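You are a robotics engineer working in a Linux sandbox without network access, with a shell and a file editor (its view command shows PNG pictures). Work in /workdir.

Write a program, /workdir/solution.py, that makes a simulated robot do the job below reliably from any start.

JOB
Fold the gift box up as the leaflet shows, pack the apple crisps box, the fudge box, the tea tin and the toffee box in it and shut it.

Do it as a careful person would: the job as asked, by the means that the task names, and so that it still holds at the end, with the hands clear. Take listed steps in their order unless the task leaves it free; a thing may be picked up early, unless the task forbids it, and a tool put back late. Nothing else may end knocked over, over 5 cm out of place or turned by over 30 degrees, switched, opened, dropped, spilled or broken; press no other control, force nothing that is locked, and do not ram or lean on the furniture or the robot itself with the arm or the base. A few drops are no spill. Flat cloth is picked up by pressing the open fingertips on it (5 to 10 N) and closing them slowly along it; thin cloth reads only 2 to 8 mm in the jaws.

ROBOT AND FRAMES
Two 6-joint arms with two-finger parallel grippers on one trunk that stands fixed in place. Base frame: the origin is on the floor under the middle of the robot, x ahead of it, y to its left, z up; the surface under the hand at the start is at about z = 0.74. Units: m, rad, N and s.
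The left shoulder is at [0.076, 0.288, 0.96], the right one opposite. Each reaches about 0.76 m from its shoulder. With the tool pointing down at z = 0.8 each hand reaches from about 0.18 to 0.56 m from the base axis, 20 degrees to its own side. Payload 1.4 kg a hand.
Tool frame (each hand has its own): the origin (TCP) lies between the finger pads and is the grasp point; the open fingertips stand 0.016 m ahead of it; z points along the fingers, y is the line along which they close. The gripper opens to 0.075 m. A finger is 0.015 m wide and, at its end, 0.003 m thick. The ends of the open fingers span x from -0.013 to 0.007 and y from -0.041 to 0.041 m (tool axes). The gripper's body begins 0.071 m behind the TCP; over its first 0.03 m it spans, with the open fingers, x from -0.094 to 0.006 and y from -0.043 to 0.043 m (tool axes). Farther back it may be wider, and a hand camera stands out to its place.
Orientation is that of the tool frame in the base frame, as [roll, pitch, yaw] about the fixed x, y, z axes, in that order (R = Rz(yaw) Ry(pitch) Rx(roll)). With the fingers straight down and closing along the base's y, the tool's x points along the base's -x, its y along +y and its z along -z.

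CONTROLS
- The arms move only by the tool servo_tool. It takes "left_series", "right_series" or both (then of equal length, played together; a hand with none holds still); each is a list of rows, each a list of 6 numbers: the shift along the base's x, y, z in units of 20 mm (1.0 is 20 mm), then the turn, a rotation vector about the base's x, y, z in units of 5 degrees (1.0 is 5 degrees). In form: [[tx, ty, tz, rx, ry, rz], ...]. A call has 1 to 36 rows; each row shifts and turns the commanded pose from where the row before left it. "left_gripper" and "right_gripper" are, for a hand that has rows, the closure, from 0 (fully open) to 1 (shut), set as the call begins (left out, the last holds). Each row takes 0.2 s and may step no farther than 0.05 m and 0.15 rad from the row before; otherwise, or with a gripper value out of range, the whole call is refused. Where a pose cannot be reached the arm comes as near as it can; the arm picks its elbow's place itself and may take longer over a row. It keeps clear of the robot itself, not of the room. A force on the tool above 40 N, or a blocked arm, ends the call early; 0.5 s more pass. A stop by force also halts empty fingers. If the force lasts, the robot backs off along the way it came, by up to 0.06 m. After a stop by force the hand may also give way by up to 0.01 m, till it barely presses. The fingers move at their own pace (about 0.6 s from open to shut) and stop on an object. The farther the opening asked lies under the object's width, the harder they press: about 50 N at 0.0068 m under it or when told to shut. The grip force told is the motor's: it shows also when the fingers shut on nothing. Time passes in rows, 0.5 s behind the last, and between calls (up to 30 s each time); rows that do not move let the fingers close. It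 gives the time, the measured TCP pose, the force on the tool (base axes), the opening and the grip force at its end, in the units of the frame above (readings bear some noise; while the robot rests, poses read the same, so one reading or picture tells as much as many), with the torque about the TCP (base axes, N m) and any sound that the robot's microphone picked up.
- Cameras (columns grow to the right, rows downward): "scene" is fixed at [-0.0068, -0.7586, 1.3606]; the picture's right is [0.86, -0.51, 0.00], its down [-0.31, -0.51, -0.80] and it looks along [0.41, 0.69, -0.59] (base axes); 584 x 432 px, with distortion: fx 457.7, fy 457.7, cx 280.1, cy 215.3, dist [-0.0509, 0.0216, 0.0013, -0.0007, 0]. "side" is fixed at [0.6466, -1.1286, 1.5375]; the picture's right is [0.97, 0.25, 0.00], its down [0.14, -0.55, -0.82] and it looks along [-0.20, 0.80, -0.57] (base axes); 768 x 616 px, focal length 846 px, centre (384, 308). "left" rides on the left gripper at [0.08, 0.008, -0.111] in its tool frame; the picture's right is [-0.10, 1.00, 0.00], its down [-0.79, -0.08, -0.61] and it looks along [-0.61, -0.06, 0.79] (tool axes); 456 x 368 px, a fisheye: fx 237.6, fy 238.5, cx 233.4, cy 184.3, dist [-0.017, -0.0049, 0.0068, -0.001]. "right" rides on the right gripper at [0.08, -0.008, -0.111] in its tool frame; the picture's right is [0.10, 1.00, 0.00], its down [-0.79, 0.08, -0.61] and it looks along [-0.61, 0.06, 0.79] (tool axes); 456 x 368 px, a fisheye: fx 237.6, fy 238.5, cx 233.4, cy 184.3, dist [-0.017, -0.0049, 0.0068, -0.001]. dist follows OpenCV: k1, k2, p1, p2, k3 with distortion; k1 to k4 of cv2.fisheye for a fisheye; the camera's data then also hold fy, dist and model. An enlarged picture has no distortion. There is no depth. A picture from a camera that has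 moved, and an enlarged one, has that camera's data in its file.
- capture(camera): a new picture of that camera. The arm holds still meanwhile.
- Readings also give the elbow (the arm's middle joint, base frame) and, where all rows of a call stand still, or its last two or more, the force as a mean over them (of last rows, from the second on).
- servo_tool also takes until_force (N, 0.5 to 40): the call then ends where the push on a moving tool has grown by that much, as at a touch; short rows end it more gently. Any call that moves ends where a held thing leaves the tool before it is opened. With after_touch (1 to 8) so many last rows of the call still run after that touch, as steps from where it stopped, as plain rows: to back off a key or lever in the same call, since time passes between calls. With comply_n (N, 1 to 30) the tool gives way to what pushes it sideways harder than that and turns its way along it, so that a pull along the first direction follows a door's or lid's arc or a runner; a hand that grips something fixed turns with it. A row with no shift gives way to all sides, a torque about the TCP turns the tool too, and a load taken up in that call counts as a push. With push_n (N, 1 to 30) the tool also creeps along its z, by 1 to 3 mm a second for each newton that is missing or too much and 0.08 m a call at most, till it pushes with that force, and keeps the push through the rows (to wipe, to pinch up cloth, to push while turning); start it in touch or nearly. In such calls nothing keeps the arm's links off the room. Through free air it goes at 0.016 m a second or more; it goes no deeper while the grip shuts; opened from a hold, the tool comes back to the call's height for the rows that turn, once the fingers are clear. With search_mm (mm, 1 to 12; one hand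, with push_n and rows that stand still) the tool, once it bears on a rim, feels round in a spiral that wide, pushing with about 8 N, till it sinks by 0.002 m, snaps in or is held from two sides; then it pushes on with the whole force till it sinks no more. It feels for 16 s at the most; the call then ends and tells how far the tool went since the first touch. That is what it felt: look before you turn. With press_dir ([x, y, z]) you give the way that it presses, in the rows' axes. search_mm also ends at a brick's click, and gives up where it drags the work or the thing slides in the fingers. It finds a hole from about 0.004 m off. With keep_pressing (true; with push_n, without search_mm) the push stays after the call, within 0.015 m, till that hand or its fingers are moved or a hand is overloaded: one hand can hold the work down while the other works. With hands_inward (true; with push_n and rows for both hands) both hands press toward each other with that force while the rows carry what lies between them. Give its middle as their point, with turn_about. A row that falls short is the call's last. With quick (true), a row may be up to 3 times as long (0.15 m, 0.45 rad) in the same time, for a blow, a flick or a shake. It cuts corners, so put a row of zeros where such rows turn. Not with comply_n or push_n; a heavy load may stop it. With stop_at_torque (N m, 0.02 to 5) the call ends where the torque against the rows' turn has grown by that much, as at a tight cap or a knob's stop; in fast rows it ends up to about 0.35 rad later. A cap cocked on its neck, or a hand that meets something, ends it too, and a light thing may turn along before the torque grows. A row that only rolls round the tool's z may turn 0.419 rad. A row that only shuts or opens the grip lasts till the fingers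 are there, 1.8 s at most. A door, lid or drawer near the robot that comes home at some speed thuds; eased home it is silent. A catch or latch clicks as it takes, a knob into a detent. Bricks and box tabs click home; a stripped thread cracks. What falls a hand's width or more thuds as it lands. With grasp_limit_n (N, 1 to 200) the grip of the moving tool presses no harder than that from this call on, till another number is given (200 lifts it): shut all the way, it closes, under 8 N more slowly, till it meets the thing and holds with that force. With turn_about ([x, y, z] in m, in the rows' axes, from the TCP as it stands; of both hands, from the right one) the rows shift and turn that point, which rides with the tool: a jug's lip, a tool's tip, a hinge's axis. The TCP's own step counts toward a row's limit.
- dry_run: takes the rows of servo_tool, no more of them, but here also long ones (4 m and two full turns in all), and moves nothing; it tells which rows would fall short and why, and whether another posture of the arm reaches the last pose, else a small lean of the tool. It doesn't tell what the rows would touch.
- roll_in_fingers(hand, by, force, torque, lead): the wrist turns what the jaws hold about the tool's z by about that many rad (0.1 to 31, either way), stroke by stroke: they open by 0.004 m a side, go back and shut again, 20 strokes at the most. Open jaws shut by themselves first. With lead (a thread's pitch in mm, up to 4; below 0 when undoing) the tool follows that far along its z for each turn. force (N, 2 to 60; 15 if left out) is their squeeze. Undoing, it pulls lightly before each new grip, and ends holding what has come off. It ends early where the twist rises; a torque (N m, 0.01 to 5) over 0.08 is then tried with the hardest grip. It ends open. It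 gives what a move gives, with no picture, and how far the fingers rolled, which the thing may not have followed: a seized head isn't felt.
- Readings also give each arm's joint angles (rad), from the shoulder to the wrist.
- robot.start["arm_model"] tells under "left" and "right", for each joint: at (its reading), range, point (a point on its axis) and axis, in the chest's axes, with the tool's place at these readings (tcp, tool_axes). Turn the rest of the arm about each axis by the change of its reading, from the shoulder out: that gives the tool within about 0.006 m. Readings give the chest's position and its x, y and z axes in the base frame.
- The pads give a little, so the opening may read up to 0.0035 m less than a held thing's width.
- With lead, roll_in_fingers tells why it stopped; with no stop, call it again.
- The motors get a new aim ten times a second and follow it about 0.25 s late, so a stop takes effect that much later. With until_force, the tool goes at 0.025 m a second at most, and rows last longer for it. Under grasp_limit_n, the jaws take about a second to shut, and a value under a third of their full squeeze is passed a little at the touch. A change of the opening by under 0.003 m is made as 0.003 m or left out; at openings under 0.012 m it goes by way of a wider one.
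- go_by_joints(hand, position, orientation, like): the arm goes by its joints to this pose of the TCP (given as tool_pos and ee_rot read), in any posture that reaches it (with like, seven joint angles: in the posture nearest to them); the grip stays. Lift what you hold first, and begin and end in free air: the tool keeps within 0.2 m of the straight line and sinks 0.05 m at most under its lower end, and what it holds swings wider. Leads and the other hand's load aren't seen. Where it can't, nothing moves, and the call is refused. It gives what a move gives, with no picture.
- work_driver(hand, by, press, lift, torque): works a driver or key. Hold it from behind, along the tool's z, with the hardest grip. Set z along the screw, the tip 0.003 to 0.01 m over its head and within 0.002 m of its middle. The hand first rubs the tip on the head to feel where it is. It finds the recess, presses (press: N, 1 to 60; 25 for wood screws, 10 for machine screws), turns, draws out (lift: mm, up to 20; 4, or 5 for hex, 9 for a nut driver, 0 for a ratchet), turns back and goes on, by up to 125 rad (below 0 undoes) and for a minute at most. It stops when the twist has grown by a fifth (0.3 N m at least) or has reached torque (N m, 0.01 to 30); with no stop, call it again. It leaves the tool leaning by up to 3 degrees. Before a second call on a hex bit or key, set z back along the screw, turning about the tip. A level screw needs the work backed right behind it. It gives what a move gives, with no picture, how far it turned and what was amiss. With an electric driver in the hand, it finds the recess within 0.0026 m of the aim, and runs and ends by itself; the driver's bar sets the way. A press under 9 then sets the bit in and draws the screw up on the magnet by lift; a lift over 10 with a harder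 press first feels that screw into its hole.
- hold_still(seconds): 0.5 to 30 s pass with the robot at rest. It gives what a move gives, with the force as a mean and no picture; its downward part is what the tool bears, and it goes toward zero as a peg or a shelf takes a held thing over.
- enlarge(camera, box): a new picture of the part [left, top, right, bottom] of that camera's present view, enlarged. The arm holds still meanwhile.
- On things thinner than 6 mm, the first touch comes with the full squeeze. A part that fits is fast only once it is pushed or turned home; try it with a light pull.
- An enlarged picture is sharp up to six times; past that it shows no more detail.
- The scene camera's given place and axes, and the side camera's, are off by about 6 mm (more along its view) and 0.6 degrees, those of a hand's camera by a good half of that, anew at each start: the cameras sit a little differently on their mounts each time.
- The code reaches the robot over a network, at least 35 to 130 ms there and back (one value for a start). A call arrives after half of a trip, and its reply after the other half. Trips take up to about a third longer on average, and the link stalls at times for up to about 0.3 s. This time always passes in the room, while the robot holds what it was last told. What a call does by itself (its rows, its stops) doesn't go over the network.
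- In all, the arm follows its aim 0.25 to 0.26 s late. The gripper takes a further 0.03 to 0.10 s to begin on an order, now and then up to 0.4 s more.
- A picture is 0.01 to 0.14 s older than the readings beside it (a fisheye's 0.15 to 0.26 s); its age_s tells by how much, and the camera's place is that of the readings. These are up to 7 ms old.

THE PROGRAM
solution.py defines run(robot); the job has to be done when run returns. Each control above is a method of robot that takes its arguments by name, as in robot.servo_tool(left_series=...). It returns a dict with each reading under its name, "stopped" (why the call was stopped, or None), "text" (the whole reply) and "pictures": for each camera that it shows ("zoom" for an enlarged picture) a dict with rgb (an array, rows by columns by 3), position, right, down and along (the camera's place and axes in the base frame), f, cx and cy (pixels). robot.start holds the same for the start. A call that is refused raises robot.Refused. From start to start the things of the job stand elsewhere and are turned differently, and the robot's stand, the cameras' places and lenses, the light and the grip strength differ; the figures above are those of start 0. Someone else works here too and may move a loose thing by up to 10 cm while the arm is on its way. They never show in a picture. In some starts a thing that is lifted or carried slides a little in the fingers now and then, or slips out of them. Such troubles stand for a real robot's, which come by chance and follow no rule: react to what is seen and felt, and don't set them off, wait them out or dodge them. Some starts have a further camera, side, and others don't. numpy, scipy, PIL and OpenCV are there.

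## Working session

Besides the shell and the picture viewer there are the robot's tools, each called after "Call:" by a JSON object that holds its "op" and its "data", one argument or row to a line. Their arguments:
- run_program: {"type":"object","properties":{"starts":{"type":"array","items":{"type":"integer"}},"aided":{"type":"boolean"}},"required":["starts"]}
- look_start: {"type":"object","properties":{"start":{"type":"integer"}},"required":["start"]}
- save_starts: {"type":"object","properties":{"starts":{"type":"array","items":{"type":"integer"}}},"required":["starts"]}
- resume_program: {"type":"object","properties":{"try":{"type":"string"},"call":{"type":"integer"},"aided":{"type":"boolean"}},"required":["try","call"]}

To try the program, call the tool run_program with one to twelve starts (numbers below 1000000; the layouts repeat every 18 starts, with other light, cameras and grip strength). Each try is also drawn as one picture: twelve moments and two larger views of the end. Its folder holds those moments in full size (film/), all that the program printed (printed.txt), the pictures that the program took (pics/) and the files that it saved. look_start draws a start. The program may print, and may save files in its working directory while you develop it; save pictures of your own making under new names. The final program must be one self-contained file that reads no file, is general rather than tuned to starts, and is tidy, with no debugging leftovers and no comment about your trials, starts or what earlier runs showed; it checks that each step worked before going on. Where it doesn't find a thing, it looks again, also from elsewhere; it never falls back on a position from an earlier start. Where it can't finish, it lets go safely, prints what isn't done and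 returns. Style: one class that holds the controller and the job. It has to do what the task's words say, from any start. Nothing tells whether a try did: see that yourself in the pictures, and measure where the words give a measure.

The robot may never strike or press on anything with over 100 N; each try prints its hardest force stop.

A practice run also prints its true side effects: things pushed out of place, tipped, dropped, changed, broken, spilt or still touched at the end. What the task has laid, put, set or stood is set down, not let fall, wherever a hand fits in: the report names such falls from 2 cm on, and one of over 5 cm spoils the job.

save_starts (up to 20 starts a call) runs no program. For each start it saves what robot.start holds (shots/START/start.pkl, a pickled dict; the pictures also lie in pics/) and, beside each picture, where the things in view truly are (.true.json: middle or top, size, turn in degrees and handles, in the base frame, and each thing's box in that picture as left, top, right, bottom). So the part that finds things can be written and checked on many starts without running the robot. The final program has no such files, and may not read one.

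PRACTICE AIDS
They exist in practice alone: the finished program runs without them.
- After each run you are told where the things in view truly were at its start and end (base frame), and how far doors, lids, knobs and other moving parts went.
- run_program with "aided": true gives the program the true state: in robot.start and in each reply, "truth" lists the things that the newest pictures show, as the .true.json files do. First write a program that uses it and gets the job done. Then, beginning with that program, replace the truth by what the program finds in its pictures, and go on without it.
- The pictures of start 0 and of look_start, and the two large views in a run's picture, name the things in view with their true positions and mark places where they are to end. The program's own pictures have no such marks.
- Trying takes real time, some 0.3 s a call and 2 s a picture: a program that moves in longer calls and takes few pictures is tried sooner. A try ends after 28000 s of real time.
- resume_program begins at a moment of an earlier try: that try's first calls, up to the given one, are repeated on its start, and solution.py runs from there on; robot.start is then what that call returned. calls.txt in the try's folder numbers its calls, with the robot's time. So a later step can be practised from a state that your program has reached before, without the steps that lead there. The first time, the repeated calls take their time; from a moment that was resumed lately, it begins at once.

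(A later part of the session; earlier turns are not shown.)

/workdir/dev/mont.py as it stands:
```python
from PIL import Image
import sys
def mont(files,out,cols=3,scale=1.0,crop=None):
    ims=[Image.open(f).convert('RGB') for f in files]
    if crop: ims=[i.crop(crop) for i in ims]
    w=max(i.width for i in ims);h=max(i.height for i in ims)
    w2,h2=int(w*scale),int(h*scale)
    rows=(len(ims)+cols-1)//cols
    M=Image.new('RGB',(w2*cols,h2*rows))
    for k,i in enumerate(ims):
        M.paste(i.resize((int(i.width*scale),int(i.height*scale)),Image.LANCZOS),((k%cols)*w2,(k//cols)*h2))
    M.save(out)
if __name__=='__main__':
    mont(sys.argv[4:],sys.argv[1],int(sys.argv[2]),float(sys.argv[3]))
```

```bash
cd /workdir && grep -h "tucked" runs/101_start*/printed.txt runs/100_start*/printed.txt runs/099_start*/printed.txt | cut -c1-120; python3 dev/mont.py /tmp/m.png 3 1 runs/101_start7/peek_277.jpg runs/101_start13/peek_325.jpg runs/101_start3/peek_656.jpg runs/101_start7/fit_281_right.png runs/101_start13/fit_329_right.png runs/101_start3/fit_663_right.png; python3 dev/rd3.py 101_start13 320 326 right; python3 dev/rd3.py 101_start7 272 278 right
```

```text
  [286] tucked: bw=44 fw=90 lbe=90 lfe=-41 rbe=91 rfe=172 | err 1 -2 -0.6 tilt 0 gaps 0.0 4.4
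  [298] tucked: bw=44 fw=89 lbe=90 lfe=172 rbe=91 rfe=90 | err 1 -2 -2.0 tilt 0 gaps 5.6 0.0
  [296] tucked: bw=45 fw=89 lbe=90 lfe=-41 rbe=90 rfe=172 | err 3 -0 -0.7 tilt 0 gaps 0.0 4.9
  [308] tucked: bw=45 fw=90 lbe=90 lfe=172 rbe=90 rfe=90 | err -1 -0 -1.8 tilt 0 gaps 4.9 0.0
  [326] tucked: bw=45 fw=90 lbe=90 lfe=-41 rbe=90 rfe=172 | err 2 -1 0.3 tilt 0 gaps 0.0 4.5
  [338] tucked: bw=45 fw=89 lbe=90 lfe=172 rbe=90 rfe=91 | err 4 -3 -0.5 tilt 0 gaps 4.8 0.0
  [325] tucked: bw=46 fw=94 lbe=90 lfe=-40 rfe=15 | err 1 -0 -0.3 tilt 0 gaps 0.0 0.0
  [340] tucked: bw=46 fw=90 lbe=90 lfe=172 rbe=92 rfe=5 | err 2 -1 -0.9 tilt 0 gaps 4.5 0.0
  [295] tucked: bw=45 fw=90 lbe=90 lfe=-41 rbe=91 rfe=172 | err 2 -0 0.6 tilt 0 gaps 0.0 4.9
  [307] tucked: bw=45 fw=89 lbe=90 lfe=172 rbe=91 rfe=90 | err 1 -0 -0.4 tilt 0 gaps 4.9 0.0
  [279] tucked: bw=45 fw=90 lbe=90 lfe=-40 rbe=90 rfe=172 | err 2 -0 0.2 tilt 0 gaps 0.0 4.0
  [291] tucked: bw=44 fw=90 lbe=90 lfe=172 rbe=90 rfe=90 | err 0 -1 -0.9 tilt 0 gaps 5.0 0.0
  [364] tucked: bw=47 fw=90 lbe=90 lfe=-41 rbe=91 rfe=172 | err 3 -2 -0.1 tilt 0 gaps 0.0 4.7
  [376] tucked: bw=46 fw=90 lbe=90 lfe=172 rbe=91 rfe=90 | err 3 -2 -0.3 tilt 0 gaps 5.0 0.0
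  [321] tucked: bw=46 fw=90 lbe=90 lfe=-40 rbe=90 rfe=172 | err 0 -1 1.1 tilt 0 gaps 0.0 5.0
  [333] tucked: bw=46 fw=89 lbe=90 lfe=172 rbe=90 rfe=90 | err 2 -0 0.0 tilt 0 gaps 4.8 0.0
  [304] tucked: bw=42 fw=90 lbe=90 lfe=-41 rbe=94 rfe=172 | err 2 -3 -0.6 tilt 0 gaps 0.0 4.5
  [316] tucked: bw=42 fw=89 lbe=90 lfe=172 rbe=94 rfe=91 | err 5 -5 -0.3 tilt 0 gaps 4.8 0.0
  [277] tucked: bw=44 fw=92 lbe=90 lfe=-40 rfe=96 | err 4 1 0.5 tilt 0 gaps 0.0 2.7
  [292] tucked: bw=44 fw=90 lbe=90 lfe=172 rbe=90 rfe=50 | err 1 -1 -1.0 tilt 0 gaps 4.9 0.0
  [300] tucked: bw=45 fw=90 lbe=90 lfe=-41 rbe=94 rfe=172 | err 2 -1 0.4 tilt 0 gaps 0.0 4.9
  [312] tucked: bw=44 fw=89 lbe=90 lfe=172 rbe=94 rfe=91 | err 3 -1 -0.2 tilt 0 gaps 4.9 0.0
  [327] tucked: bw=46 fw=90 lbe=90 lfe=-41 rbe=90 rfe=172 | err 2 -0 0.5 tilt 0 gaps 0.0 5.3
  [339] tucked: bw=46 fw=90 lbe=90 lfe=172 rbe=90 rfe=90 | err 3 -2 0.0 tilt 0 gaps 5.3 0.0
  [280] tucked: bw=42 fw=90 lbe=86 lfe=-40 rbe=94 rfe=172 | err 1 -2 -0.1 tilt 0 gaps 0.0 4.8
  [292] tucked: bw=42 fw=90 lbe=86 lfe=172 rbe=94 rfe=90 | err 1 -1 -1.1 tilt 0 gaps 4.4 0.0
  [323] tucked: bw=46 fw=90 lbe=90 lfe=-40 rbe=90 rfe=172 | err 4 -1 -0.1 tilt 0 gaps 0.0 5.1
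  [335] tucked: bw=46 fw=89 lbe=90 lfe=172 rbe=90 rfe=91 | err 3 -1 -0.9 tilt 0 gaps 5.4 0.0
  [276] tucked: bw=45 fw=90 lbe=90 lfe=-40 rbe=90 rfe=172 | err 1 -1 0.3 tilt 0 gaps 0.0 5.1
  [288] tucked: bw=44 fw=90 lbe=90 lfe=172 rbe=90 rfe=90 | err 0 0 -0.9 tilt 0 gaps 5.1 0.0
  [304] tucked: bw=43 fw=90 lbe=88 lfe=-41 rbe=94 rfe=172 | err 2 -1 0.1 tilt 0 gaps 0.0 4.9
  [316] tucked: bw=43 fw=90 lbe=88 lfe=172 rbe=94 rfe=90 | err 1 -0 -1.2 tilt 0 gaps 5.2 0.0
  [293] tucked: bw=45 fw=89 lbe=90 lfe=-41 rbe=89 rfe=172 | err 4 -1 -0.8 tilt 0 gaps 0.0 4.8
  [305] tucked: bw=45 fw=89 lbe=90 lfe=172 rbe=89 rfe=90 | err 2 -3 -1.2 tilt 0 gaps 4.6 0.0
  [327] tucked: bw=45 fw=90 lbe=90 lfe=-41 rbe=90 rfe=172 | err 2 -1 0.1 tilt 0 gaps 0.0 4.2
  [339] tucked: bw=45 fw=90 lbe=90 lfe=172 rbe=90 rfe=91 | err 2 -1 -0.6 tilt 0 gaps 4.8 0.0
  [280] tucked: bw=43 fw=90 lbe=87 lfe=-39 rbe=92 rfe=172 | err 0 -2 -0.3 tilt 0 gaps 0.0 5.2
  [292] tucked: bw=42 fw=90 lbe=87 lfe=172 rbe=92 rfe=90 | err 1 -2 -1.1 tilt 0 gaps 4.8 0.0
  [296] tucked: bw=45 fw=90 lbe=90 lfe=-41 rbe=91 rfe=172 | err 3 -1 -0.0 tilt 0 gaps 0.0 4.6
  [308] tucked: bw=45 fw=90 lbe=90 lfe=172 rbe=91 rfe=91 | err 2 -1 -0.7 tilt 0 gaps 5.0 0.0
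  [395] tucked: bw=45 fw=90 lbe=85 lfe=-40 rfe=172 | err 3 -0 1.4 tilt 0 gaps 0.0 2.0
  [404] tucked: bw=45 fw=90 lbe=85 lfe=-40 rfe=97 | err 0 1 0.4 tilt 0 gaps 0.0 0.0
  [413] tucked: bw=45 fw=90 lbe=85 lfe=-35 rfe=107 | err -1 2 0.7 tilt 0 gaps 0.0 0.0
  [295] tucked: bw=45 fw=90 lbe=90 lfe=-41 rbe=91 rfe=172 | err 2 2 0.2 tilt 0 gaps 0.0 4.5
  [307] tucked: bw=45 fw=90 lbe=90 lfe=172 rbe=91 rfe=91 | err -1 2 -1.3 tilt 0 gaps 5.3 0.0
  [278] tucked: bw=45 fw=91 lbe=90 lfe=-40 rfe=86 | err 2 -1 -0.3 tilt 0 gaps 0.0 0.0
  [287] tucked: bw=45 fw=90 lbe=90 lfe=-34 rbe=91 rfe=172 | err 0 -0 -0.1 tilt 0 gaps 0.0 5.6
  [299] tucked: bw=44 fw=90 lbe=90 lfe=172 rbe=91 rfe=90 | err 1 -1 -1.2 tilt 0 gaps 5.1 0.0
  [304] tucked: bw=45 fw=90 lbe=90 lfe=-41 rbe=90 rfe=172 | err 3 -2 -0.3 tilt 0 gaps 0.0 4.3
  [316] tucked: bw=44 fw=90 lbe=90 lfe=172 rbe=90 rfe=91 | err 2 -1 -1.4 tilt 0 gaps 4.6 0.0
  [319] tucked: bw=46 fw=89 lbe=90 lfe=-41 rbe=91 rfe=172 | err 2 -2 -0.1 tilt 0 gaps 0.0 3.1
  [328] tucked: bw=46 fw=91 lbe=90 lfe=-41 rfe=99 | err 1 -0 -0.1 tilt 0 gaps 0.0 0.0
  [337] tucked: bw=46 fw=89 lbe=90 lfe=-36 rfe=100 | err 0 -1 0.4 tilt 0 gaps 0.0 0.0
  [337] tucked: bw=46 fw=90 lbe=90 lfe=-40 rbe=90 rfe=172 | err 1 -2 1.1 tilt 0 gaps 0.0 5.0
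  [349] tucked: bw=46 fw=89 lbe=90 lfe=172 rbe=90 rfe=90 | err 3 -1 0.3 tilt 0 gaps 5.0 0.0
  [317] tucked: bw=47 fw=89 lbe=90 lfe=-40 rbe=91 rfe=172 | err 3 -1 -0.5 tilt 0 gaps 0.0 4.7
  [329] tucked: bw=47 fw=89 lbe=90 lfe=172 rbe=91 rfe=90 | err 4 -3 -0.8 tilt 0 gaps 4.7 0.0
321 r tip [-124.3 -130.    85. ] palm [-108.1 -166.4  158. ] lean 11 -22 F [-0. -0.  0.] gap 45.0 0N 
322 r tip [ -69.6 -136.7   41.8] palm [ -65.5 -162.6  120.8] lean 3 -14 F [ -5. -12.  10.] gap 44.7 0N 
323 r tip [ -65.1 -135.9   41. ] palm [ -62.9 -158.   121.2] lean 2 -11 F [ -1. -11.  10.] gap 33.8 0N 
324 r tip [ -62.6 -112.7   39.6] palm [ -64.4 -137.7  119. ] lean -1 -13 F [ 2. -8.  7.] gap 0.0 43N 
326 r tip [-54.1 -80.5  87.3] palm [ -53.1 -117.3  162. ] lean 1 -22 F [ 1.  1. -1.] gap 34.0 0N 
273 r tip [-126.4 -133.7   88.1] palm [-110.  -170.1  161.2] lean 11 -22 F [ 0. -1.  0.] gap 44.8 0N 
274 r tip [ -57.2 -132.8   43.9] palm [ -56.8 -160.7  122.3] lean 1 -15 F [ -4. -10.   8.] gap 44.8 0N 
275 r tip [ -47.8 -112.5   44. ] palm [ -50.6 -142.5  121.6] lean -2 -17 F [ 2. -7.  6.] gap 33.8 0N 
276 r tip [ -59.7 -112.2   44.1] palm [ -63.8 -138.9  122.8] lean -3 -15 F [ 2. -9.  8.] gap 2.7 50N 
278 r tip [-53.1 -87.5  91.5] palm [ -53.9 -123.5  166.5] lean -1 -21 F [ 1.  0. -1.] gap 33.8 0N 
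```

View /tmp/m.png

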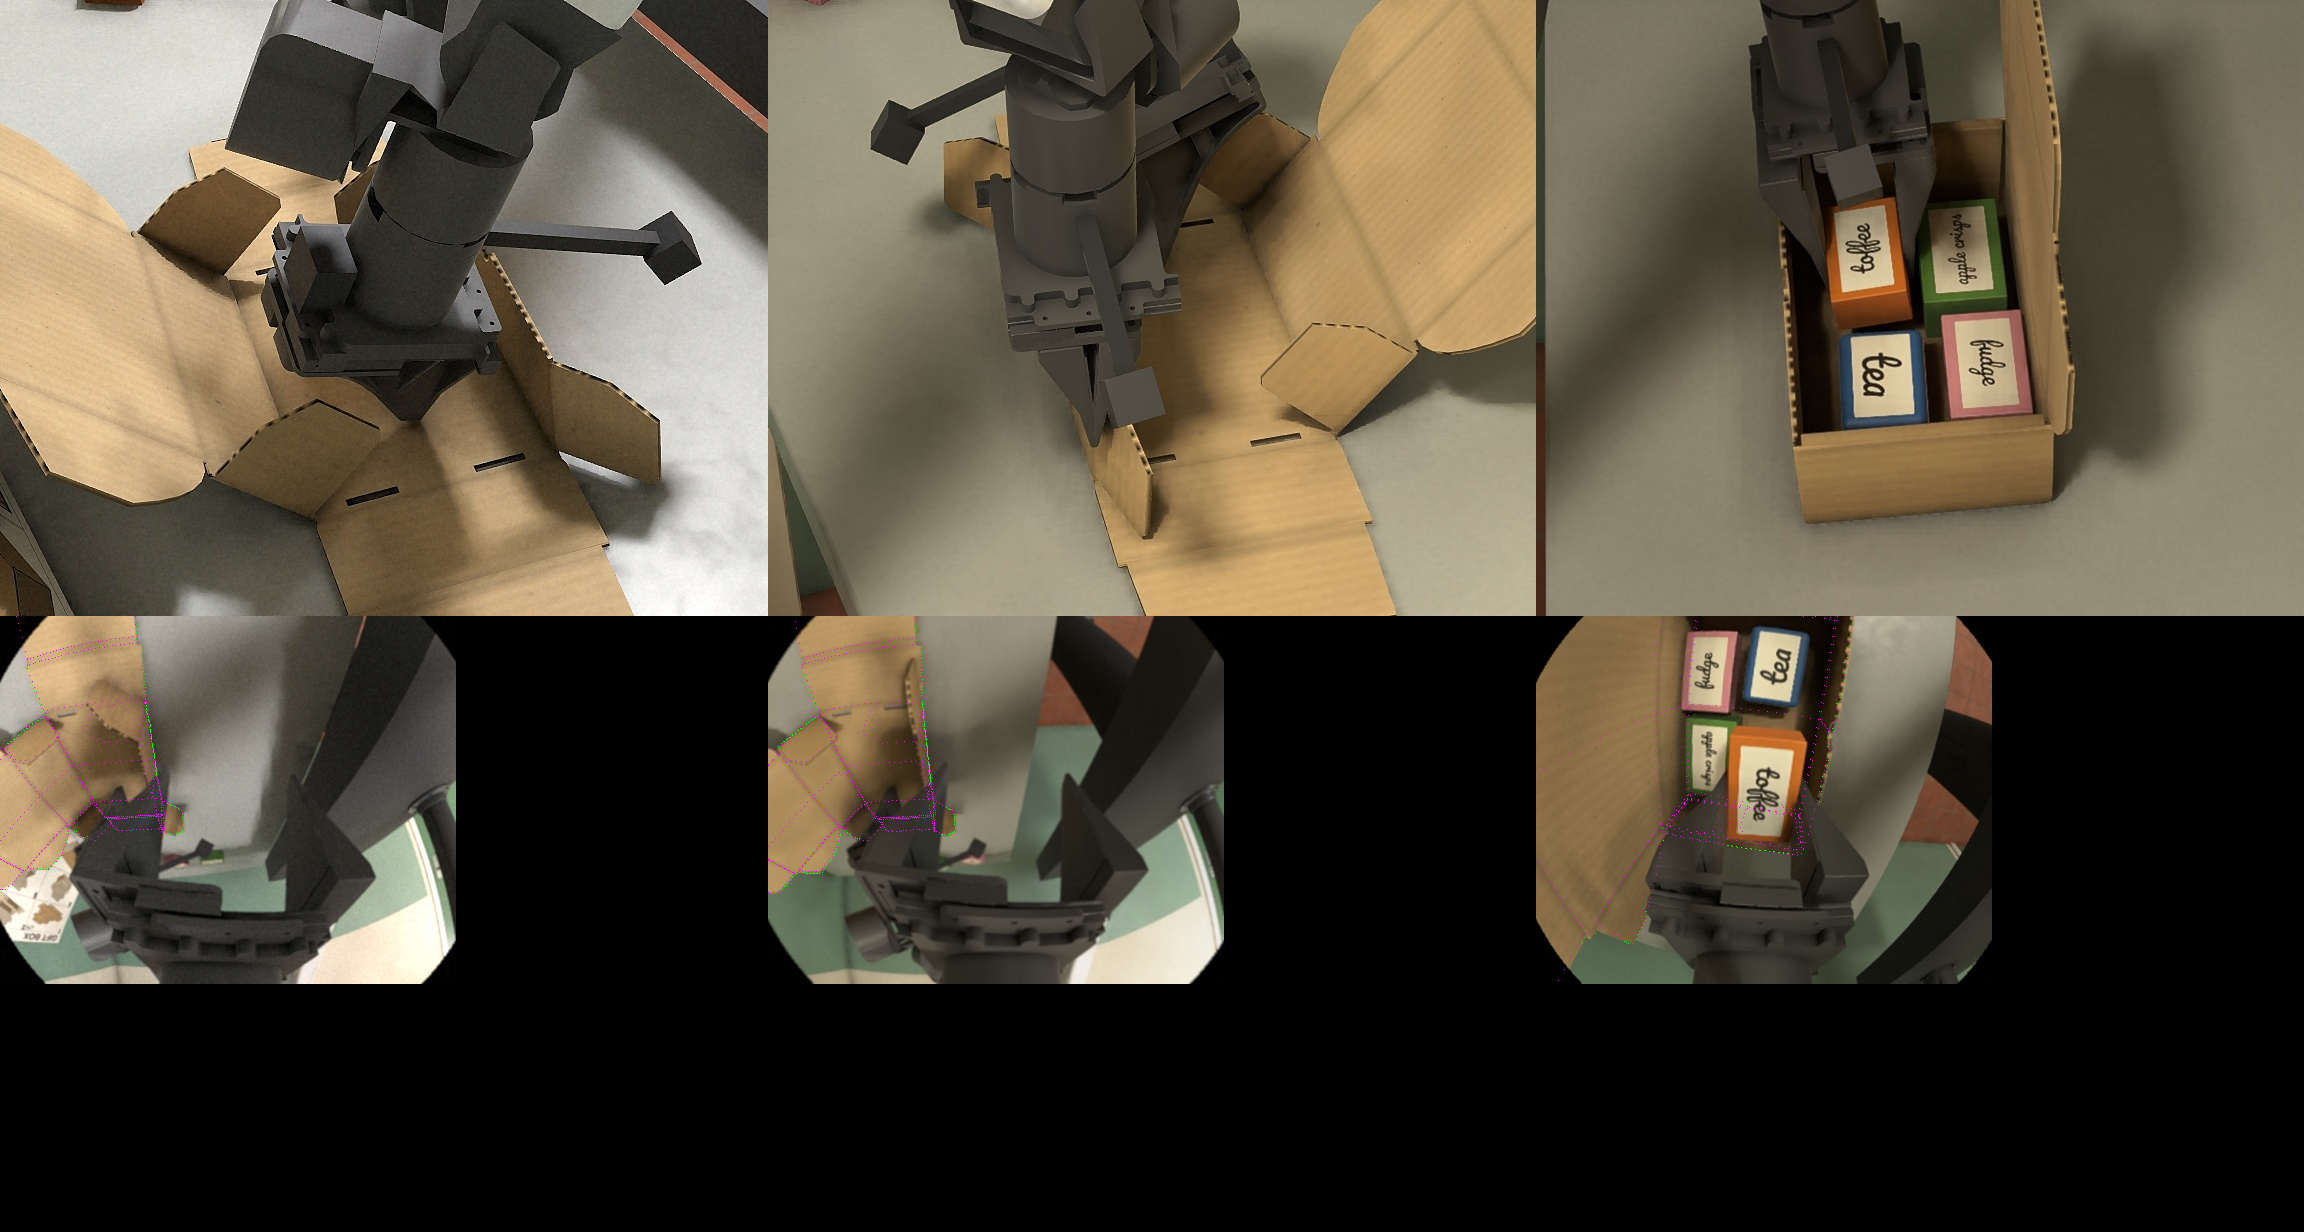

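```bash
cd /workdir && python3 dev/rd3.py 101_start3 646 682 right; echo; python3 dev/rd3.py 101_start0 586 590 right; echo; for r in 099_start3 099_start13 099_start16 099_start12 099_start17 101_start0 101_start1 101_start4 101_start5; do for c in $(grep tucked runs/$r/printed.txt | sed 's/.*\[\([0-9]*\)\].*/\1/'); do g=$(grep "\[$c\] tucked" runs/$r/printed.txt | sed 's/.*\(lfe=[-0-9]*\).*\(rfe=[-0-9]*\).*/\1 \2/'); for h in right left; do python3 dev/rd3.py $r $((c-1)) $((c-1)) $h | grep -v "gap 0.0 4.N\|gap 0.0 5.N" | sed "s/^/$r $g /"; done; done; done 2>&1 | cut -c1-150
```

```text
646 r tip [ 153.8 -460.5    6. ] palm [ 152.9 -454.8   89. ] lean -0 8 F [-0.  0.  1.] gap 74.7 0N 
647 r tip [ 153.6 -460.9    4.2] palm [ 153.4 -455.3   87.2] lean 0 8 F [1. 0. 1.] gap 39.7 6N 
648 r tip [ 153.6 -460.9    4.1] palm [ 153.4 -455.3   87.1] lean 0 8 F [ 1. -1.  0.] gap 39.7 6N 
649 r tip [ 153.6 -460.9    4.1] palm [ 153.4 -455.3   87.1] lean 0 8 F [ 1. -0.  1.] gap 39.7 6N 
651 r tip [ 148.5 -455.9   47.8] palm [ 148.4 -450.3  130.8] lean 0 8 F [-0.  0. -2.] gap 39.7 6N 
652 r tip [ -27.5 -302.6   51.9] palm [ -34.5 -297.5  134.6] lean -5 8 F [ 1. -0. -2.] gap 39.7 6N 
653 r tip [-21.9  31.3  83.6] palm [-29.6  36.4 166.3] lean -5 8 F [-1. -1. -2.] gap 39.7 6N 
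654 r tip [-21.6  31.2  75.3] palm [-29.2  36.3 158. ] lean -5 8 F [-0. -0.  0.] gap 39.7 6N 
655 r tip [-18.7  34.5  26. ] palm [-26.6  39.4 108.7] lean -5 8 F [2. 2. 9.] gap 39.7 7N 
657 r tip [-20.9  31.6  80.5] palm [-28.   37.3 163.2] lean -5 8 F [-0.  0. -1.] gap 39.7 6N 
658 r tip [-20.9  31.7  80.5] palm [-28.1  37.4 163.2] lean -5 8 F [ 0.  1. -1.] gap 39.7 7N 
660 r tip [-20.9  31.7  80.5] palm [-28.1  37.4 163.2] lean -5 8 F [-1. -0. -0.] gap 39.7 6N 
662 r tip [-20.9  31.7  80.6] palm [-28.1  37.4 163.3] lean -5 8 F [-0. -0. -1.] gap 39.7 6N 
664 r tip [-18.2  34.5  76.2] palm [-25.9  39.8 158.8] lean -5 8 F [4. 7. 0.] gap 39.7 6N 
665 r tip [-21.8  32.7  69.5] palm [-29.   38.5 152.2] lean -5 8 F [ 5.  5. -2.] gap 39.7 6N 
666 r tip [-21.8  32.9  74.6] palm [-28.9  39.  157.3] lean -5 8 F [ 0.  1. -2.] gap 39.7 7N 
667 r tip [-18.6  34.7  27.6] palm [-26.6  39.7 110.3] lean -5 8 F [5. 5. 6.] gap 39.7 7N 
669 r tip [-21.9  33.4  84.8] palm [-29.3  39.2 167.5] lean -5 8 F [ 1.  0. -1.] gap 39.7 7N 
670 r tip [-20.9  33.4  84.7] palm [-28.3  39.2 167.4] lean -5 8 F [ 1.  1. -1.] gap 39.7 6N 
672 r tip [-21.   33.4  84.8] palm [-28.4  39.2 167.5] lean -5 8 F [-0.  1. -1.] gap 39.7 6N 
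674 r tip [-21.   33.4  84.8] palm [-28.4  39.2 167.5] lean -5 8 F [ 1.  1. -0.] gap 39.7 6N 
676 r tip [-21.5  32.4  76.1] palm [-28.8  38.  158.8] lean -5 8 F [ 1.  2. -0.] gap 39.7 7N 
677 r tip [-19.3  34.1  76.8] palm [-26.8  39.4 159.6] lean -5 8 F [-1. -1. -1.] gap 39.7 6N 
678 r tip [-20.1  31.9  72.1] palm [-27.3  37.5 154.8] lean -5 8 F [ 3.  4. -1.] gap 39.7 6N 
679 r tip [-18.9  35.5  27.3] palm [-27.   40.3 110. ] lean -6 7 F [3. 3. 7.] gap 39.7 7N 
681 r tip [-21.2  31.8  81.7] palm [-28.4  37.7 164.4] lean -5 8 F [ 0.  1. -2.] gap 39.7 6N 
682 r tip [-21.2  31.8  81.7] palm [-28.4  37.7 164.4] lean -5 8 F [ 0.  0. -1.] gap 39.7 7N 

586 r tip [-19.5  31.2  74.7] palm [-26.   24.6 157.4] lean -5 -0 F [-1.  1. -0.] gap 39.6 8N 
587 r tip [-19.7  30.4  75. ] palm [-26.   24.  157.8] lean -4 -0 F [-1. -2. -1.] gap 39.6 8N 
588 r tip [-19.8  30.9  76.7] palm [-26.1  24.5 159.5] lean -4 -0 F [-1. -0. -2.] gap 39.6 8N 
589 r tip [-17.2  33.   15.4] palm [-25.   25.4  97.9] lean -5 -1 F [ 1. -0.  2.] gap 39.6 8N 

099_start3 lfe=-41 rfe=172 318 r tip [-63.1 -98.1  42.8] palm [ -65.4 -127.8  120.5] lean -1 -17 F [ 4. -7.  6.] gap 3.1 55N 
099_start3 lfe=-36 rfe=100 336 r tip [ -62.9 -110.1   46.9] palm [ -64.5 -136.2  125.9] lean -1 -14 F [  1. -10.  10.] gap 0.0 39N 
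099_start13 lfe=-40 rfe=172 394 r tip [ -62.1 -105.5   43. ] palm [ -65.9 -133.4  121.3] lean -2 -15 F [ 2. -9.  6.] gap 2.0 56N 
099_start16 lfe=-41 rfe=172 294 r tip [-60.9 -89.5  41. ] palm [ -62.7 -122.9  117.2] lean -1 -20 F [ 1. -5.  3.] gap 4.5 55N 
099_start16 lfe=172 rfe=91 306 r tip [ -8.4 -58.2   0.3] palm [-38.3 -74.2  76.3] lean -17 -12 F [-1. -1. 22.] gap 0.0 38N 
099_start16 lfe=172 rfe=91 306 l tip [-59.5  81.5  40.9] palm [-61.5 115.6 116.8] lean -1 20 F [2. 5. 2.] gap 5.3 55N 
099_start12 lfe=-41 rfe=172 295 r tip [-63.3 -89.3  41.3] palm [ -64.7 -122.4  117.7] lean -1 -19 F [ 2. -5.  5.] gap 4.6 59N 
099_start12 lfe=172 rfe=91 307 l tip [-62.1  84.7  40.6] palm [-64.1 119.1 116.3] lean -1 20 F [2. 3. 1.] gap 5.0 59N 
099_start17 lfe=-40 rfe=86 277 r tip [ -53.9 -114.1   43.1] palm [ -58.7 -138.9  122.4] lean -3 -13 F [  2. -11.   8.] gap 0.0 37N 
099_start17 lfe=-40 rfe=86 277 l tip [-6.3 54.   0. ] palm [-39.2  71.6  74.4] lean -19 13 F [-0.  0. 22.] gap 0.0 39N 
099_start17 lfe=-34 rfe=172 286 r tip [-60.8 -83.   41. ] palm [ -61.9 -117.2  116.8] lean -1 -20 F [ 2. -3.  3.] gap 5.6 50N 
099_start17 lfe=-34 rfe=172 286 l tip [-6.7 52.8 -0.1] palm [-39.6  69.6  74.5] lean -19 13 F [-0.  0. 22.] gap 0.0 37N 
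099_start17 lfe=172 rfe=90 298 r tip [ -7.9 -52.    0.5] palm [-40.4 -69.5  75.1] lean -19 -13 F [-1.  0. 21.] gap 0.0 38N 
099_start17 lfe=172 rfe=90 298 l tip [-62.6  82.9  40.2] palm [-65.2 117.8 115.7] lean -2 21 F [1. 3. 3.] gap 5.1 50N 
101_start0 lfe=-41 rfe=172 285 r tip [-60.  -85.9  40.2] palm [ -61.5 -119.2  116.4] lean -1 -19 F [ 2. -4.  2.] gap 4.4 50N 
101_start0 lfe=-41 rfe=172 285 l tip [-4.1 57.9  3.7] palm [-37.   73.9  78.5] lean -19 12 F [-1. -0. 22.] gap 0.0 38N 
101_start0 lfe=172 rfe=90 297 r tip [ -8.1 -53.   -1.3] palm [-39.7 -71.1  73.5] lean -18 -14 F [ 1. -1. 21.] gap 0.0 39N 
101_start0 lfe=172 rfe=90 297 l tip [-63.3  84.3  41.3] palm [-66.3 119.  116.9] lean -2 20 F [2. 3. 3.] gap 5.6 50N 
101_start1 lfe=-41 rfe=172 295 r tip [-61.1 -87.6  41.9] palm [ -62.3 -121.2  118. ] lean -1 -20 F [ 2. -4.  5.] gap 4.9 57N 
101_start1 lfe=172 rfe=90 307 l tip [-61.9  82.7  39.9] palm [-64.7 117.  115.7] lean -2 20 F [2. 4. 1.] gap 4.9 57N 
101_start4 lfe=-40 rfe=172 320 r tip [-61.5 -83.6  43.4] palm [ -63.7 -117.4  119.4] lean -1 -20 F [ 2. -6.  3.] gap 5.0 60N 
101_start4 lfe=172 rfe=90 332 l tip [-60.2  86.7  42. ] palm [-62.5 121.4 117.6] lean -1 21 F [2. 5. 2.] gap 4.8 60N 
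101_start5 lfe=-41 rfe=172 303 r tip [-61.8 -87.6  40.7] palm [ -62.6 -120.4  117.2] lean -0 -19 F [ 2. -5.  4.] gap 4.5 59N 
101_start5 lfe=172 rfe=91 315 l tip [-64.8  86.7  42.1] palm [-67.  121.3 117.8] lean -1 20 F [2. 3. 2.] gap 4.8 59N 
```

View /workdir/runs/101_start3/peek_668.jpg

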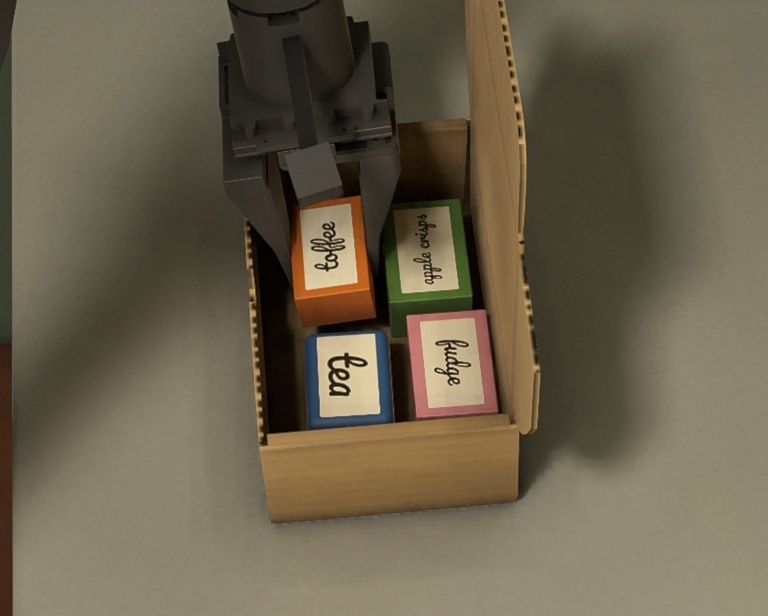

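```bash
cd /workdir && grep -n "def tuck_front_ear" -A110 src/p5_walls.py
```

```text
235:    def tuck_front_ear(self, hand):
236-        """Sweep the ear round with one finger and squeeze it on to the front wall."""
237-        side, ear = SIDE[hand], ('front ear', SIDE[hand])
238-
239-        def push(angle, gap, force=1):
240-            tool = tilt(-90 * side, np.interp(angle, [-55, 30], [12, 0]), 22 * side)
241-            v, u = np.interp(angle, [90, 150], [43, 37]) * arc(angle)
242-            point = [u - 65 - 4 * max(0, cos(angle)), side * (EAR_CREASE + v), 43]
243-            onward = X * cos(angle) - Y * side * sin(angle)
244-            return self.press(hand, point, tool, force * (angle < 125) * onward, fingertip(tool, X, gap) - 9 * X)
245-
246-        for attempt in range(4):
247-            self.approach(hand, shifted(push(-55, 45, 0), Z * 80), FULL_GAP, height=120)
248-            self.locate(hand, maybe=[{ear: 91}] if attempt else [])
249-            if self.folds[ear] > 0:
250-                return
251-            self.move(hand, [shifted(push(-55, 45, 0), Z * 40)] * 2, 45, step=25)
252-            self.move(hand, [push(-55, 45, 0)] * 2 + [push(angle, 45) for angle in range(-45, 106, 10)])
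253-            self.move(hand, [push(120, 34), push(130, 34)], 34)
254-            self.move(hand, [push(150, 18), push(178, 3), push(178, 3)], 0, squeeze=200)
255-            doubled = 3.4 < self.gap(hand) < 12
256-            #D self.peek('tucked')
257-            self.move(hand, [shifted(push(130, 34, 0), Z * lift) for lift in (0, 20, 50)], 34)
258-            if doubled:
259-                self.folds[ear] = 91
260-                return
261-        raise RuntimeError('a front ear could not be folded in')
262-
263-    def front_ears(self):
264-        """Each hand folds its own front ear in, while the other holds the floor down."""
265-        for hand in 'right', 'left':
266-            side = SIDE[OTHER[hand]]
267-            self.hold(OTHER[hand], [0, 50 * side, 4], tilt(0, -20, 14 * side), (0, 0, -22), look=False)
268-            self.tuck_front_ear(hand)
269-            self.unhold(OTHER[hand])
```

```bash
cd /workdir && cat src/p7_pack.py
```

```text
    # ---------------------------------------------------------------- packing

    def over_box(self, hand):
        """A pose from which the hand's camera looks into the box."""
        return self.at([-35, 60 * SIDE[hand], 135], tilt(-90 * SIDE[hand], -10))

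    def beside_box(self, hand):
        return shifted(self.over_box(hand), self.axes() @ Y * 250 * SIDE[hand])

    def share_seen(self, view, name, centre):
        """How much of the picture round a point of the box has an item's colour."""
        points = centre + np.mgrid[-24:25:3, -36:37:3, 0:1].reshape(3, -1).T
        pixels = self.project(view, self.eye(view), points @ self.axes().T + self.world([0, 0, 0]))
        return self.sample(np.float32(self.coloured(view, name)), pixels).mean()

    def stow(self, hand, name, u, v, lean):
        """Take an item and set it down in the box, its length along v. Returns whether it got there."""
        side, (_, width, height) = SIDE[hand], ITEMS[name][0]
        offset, tool = self.pick(hand, name)
        heading = turn(Y, lean) @ turn(Z, -90 * side * np.sign(-tool[0, 0]))

        def pose(lift, ahead=0, across=v):
            base = np.array([u - ahead, across, CARD + width / 2 * abs(sin(lean)) + lift])
            return self.at(base + heading @ offset, heading @ tool)

        self.travel(hand, pose(45, u + 30, 300 * side))
        if self.holds(hand, name):
            self.travel(hand, pose(75, u + 30, 200 * side), pose(75, max(0, u - 20)))
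        if not self.holds(hand, name):
            return False
        for _ in range(3):
            self.settle(hand, pose(66, max(0, u - 27)))
            self.move(hand, [pose(35, max(0, u - 32)), pose(10), pose(-1), pose(-1)], step=12)
            #D self.peek('set down'); self.tell('down', hand)
            if (self.pose(hand)[0] - pose(0)[0])[2] < 14:
                break
            self.travel(hand, pose(75, max(0, u - 20)))
            self.locate(hand)
        else:
            raise RuntimeError('the %s did not go into the box' % name)
        self.grip(hand, width + 7)
        self.move(hand, [backed(self.aim(hand), 95)], step=20)
        return True

    def pack_items(self):
        """Two rows of two. The row by the lid comes first, with the hand leant away from the lid."""
        taken = []
        for hand in SIDE:
            self.approach(hand, self.beside_box(hand), FULL_GAP, height=100)
        self.travel('left', self.over_box('left'))
        self.locate('left')
        self.travel('left', self.beside_box('left'))
        for index, name in enumerate(ITEMS):
            u, lean = (35, -18) if index < 2 else (-21, -5)
            for _ in range(4):
                hand = self.hand_for(name)
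                near = SIDE[hand] if index % 2 == 0 else -np.sign(taken[-1])
                v = near * (45 if near == SIDE[hand] else 33)
                stowed = self.stow(hand, name, u, v, lean)
                self.travel(hand, self.over_box(hand), gap=FULL_GAP)
                self.locate(hand)
                seen = self.share_seen(self.look(hand), name, np.array([u, v, ITEMS[name][0][2]]))
                #D print('  seen', name, seen); self.peek('packed')
                self.travel(hand, self.beside_box(hand))
                if stowed or seen > 0.1:
                    break
                self.scout(name)
            else:
                raise RuntimeError('the %s could not be packed' % name)
            taken.append(v)

    # ---------------------------------------------------------------- the lid

    def wing_pose(self, hand, wing, lid=0, away=(0, 0, 0)):
        """The jaws round the hand's own wing, with the wing and the lid folded so far."""
        crease = LID_CREASE + Y * 92.5 * SIDE[hand]
        pose = self.at(crease + [-44, 0, 83] + np.multiply(away, [1, SIDE[hand], 1]), tilt(0, -26))
        return self.hinged(self.hinged(pose, crease, Z * SIDE[hand], wing - 90), LID_CREASE, -Y, lid)

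    def fold_wings(self):
        """Both hands fold the wings in and bring the lid down by them till they dip into the box."""
        for hand in SIDE:
            for _ in range(3):
                self.travel(hand, self.beside_box(hand), gap=FULL_GAP)
                self.travel(hand, backed(self.wing_pose(hand, 0), 90))
                self.locate(hand, loose=['lid'])
                pose = self.wing_pose(hand, 0, self.folds['lid'] + self.folds['back'] - 90)
                self.move(hand, [backed(pose, 50)] * 2, 40, step=25)
                self.settle(hand, pose)
                if 1.3 < self.grip(hand, 0, rows=4, squeeze=200) < 5:
                    break
                self.move(hand, [pose, pose, backed(pose, 90)], 40)
            else:
                raise RuntimeError('a wing was missed')
        origin, ways = self.box, {hand: [] for hand in SIDE}
        for share in np.linspace(0, 1, 17):
            self.box = origin + (np.array([435, 0, 0]) - origin) * share
            for hand, way in ways.items():
                way.append(self.wing_pose(hand, 94 * share))
        for hand, way in ways.items():
            way += way[-1:] + [self.loaded(hand, self.wing_pose(hand, 94, lid), -Z * 2, -Y * 0.15)
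                               for lid in (*range(4, 51, 4), 51, 51)]
        self.require(self.play(ways) and min(map(self.gap, SIDE)) > 1.3, 'the wings could not be folded')
        self.folds.update({'lid': 50, ('wing', 1): 90, ('wing', -1): 90})
        #D self.peek('wings')

    def leave_wing(self, hand):
        self.move(hand, [self.wing_pose(hand, 92, 51)] * 3, 10)
        self.move(hand, [self.wing_pose(hand, 92, 51, away) for away in
                         ((0, 0, 14), (-2, 0, 27), (-2, 0, 27), (-2, 30, 28), (0, 70, 28))])

    def prop(self, out, lift=0, force=0):
        """The left fingers laid over the side wall, so that the wing comes to rest on them."""
        return self.abreast('left', [85, 63 + lift] + out * arc(36), 54, 0, (0, -force), u=-49, back=-18)

    def hook(self, slope, out=0):
        """The left fingers under the flap, which rises from the lid's crease at this slope."""
        u, _, z = LID_CREASE + 141 * (Z * sin(slope) - X * cos(slope))
        return self.abreast('left', [66 + out, z - 12], 54, u=u, back=-18)

    def lift_lid(self):
        """Raise a lid that has sunk with its flap outside the box."""
        self.approach('left', self.hook(20, 110), FULL_GAP, height=110)
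        self.locate('left', loose=['lid'], maybe=[{'flap': 0}, {'flap': 55}])
        self.travel('left', self.hook(4, 80), gap=0)
        self.move('left', [self.hook(4)] * 2 + [self.hook(slope) for slope in (*range(8, 45, 4), 44, 44)], step=12)
        self.folds['lid'] = 48
        #D self.peek('lid lifted')

    def on_lid(self, lid, flap):
        """Two points of the box's frame at one distance from the flap's crease: on the flap and on the lid."""
        def along(angle):
            return Z * cos(angle) - X * sin(angle)

        crease = LID_CREASE + [0, -55, 2.5] + LID_LENGTH * along(lid)
        return (crease + 36 * along(lid + flap) + 1.5 * along(lid + flap - 90),
                crease - 36 * along(lid) + 1.5 * along(lid - 90))

    def tuck_flap(self, first):
        """The right hand folds the flap between its fingertips, while the left keeps the lid from sinking."""
        def tool(lean):
            return turn(Y, -lean) @ tilt(90, 0, -22)

        def one(lid, flap, force):
            return self.press('right', self.on_lid(lid, flap)[0], tool(2), -Z * force, fingertip(tool(2), -X, 64))

        def both(lid, flap, force):
            return self.press('right', sum(self.on_lid(lid, flap)) / 2, tool(lid + flap / 2 - 90), -Z * force)

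        def rear(lid, lean, gap, force):
            return self.press('right', self.on_lid(lid, 0)[1], tool(lean), -Z * force, fingertip(tool(lean), X, gap))

        self.travel('right', shifted(one(54, 0, 0), Z * 40 - Y * 125), gap=FULL_GAP)
        self.locate('right', loose=['lid'])
        self.travel('right', shifted(one(36, 0, 0), Z * 15 - Y * 60), shifted(one(36, 0, 0), Z * 15), gap=64)
        self.move('right', [one(lid, 0, 0) for lid in (38, 42, 46)] + [one(49, 0, 1.5)] * 2, step=12)
        #D self.peek('lid held')
        if first:
            self.leave_wing('left')
        else:
            self.move('left', [self.hook(36), self.hook(36, 80)])
        seen_from_right = self.box
        self.travel('left', self.prop(90), gap=FULL_GAP)
        self.locate('left', loose=['lid'])
        self.move('left', [self.prop(60, 4)] * 3, 0, step=25)
        self.move('left', [self.prop(20, 4), self.prop(0, 4), self.prop(0, 4)] + [self.prop(0, 0, 10)] * 2, step=12)
        way_out, self.box = [self.prop(0, 2), self.prop(70)], seen_from_right
        #D self.peek('propped'); self.tell('at', 'left')
        self.move('right', [one(54, flap, 5) for flap in (0, 15, 30, 45, 60, 60)], step=12)
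        for flap in (72, 86, 100, 112, 121):
            self.move('right', [both(54, flap, 7)] * 3, np.linalg.norm(np.subtract(*self.on_lid(54, flap))), step=12)
        #D self.peek('flap')
        self.move('right', [both(54, flap, 3)] * 2)
        self.move('left', way_out, step=20)
        self.move('right', [both(lid, flap, 4) for lid in (60, 60, 66, 66, 72, 72)], step=8)
        #D self.peek('carried')
        self.move('right', [rear(73, 25, 40, 4)])
        self.move('right', [rear(75, 10, 60, 4)] * 2, 60)
        self.move('right', [rear(lid, 10, 60, 4) for lid in (80, 85, 90)] + [rear(90, 10, 60, 10)] * 3)
        self.move('right', [rear(90, 10, 60, 0), shifted(rear(90, 10, 60, 0), Z * 80)], step=20)
        #D self.peek('shut')

    def shut_lid(self):
        self.fold_wings()
        self.leave_wing('right')
        self.move('right', [shifted(self.aim('right'), [0, -20, 60])], step=30)
        for attempt in range(4):
            if attempt:
                self.lift_lid()
            self.tuck_flap(attempt == 0)
            self.rest('left', height=110)
            self.approach('right', self.at([0, -190, 110], tilt(90, -5, -25)), FULL_GAP, height=110)
            self.folds.update(lid=88, flap=88)
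            self.locate('right', loose=['lid'], maybe=[{'lid': 70, 'flap': flap} for flap in (0, 55)])
            if self.folds['lid'] > 80:
                return self.rest('right', height=110)
        raise RuntimeError('the lid did not stay shut')
```

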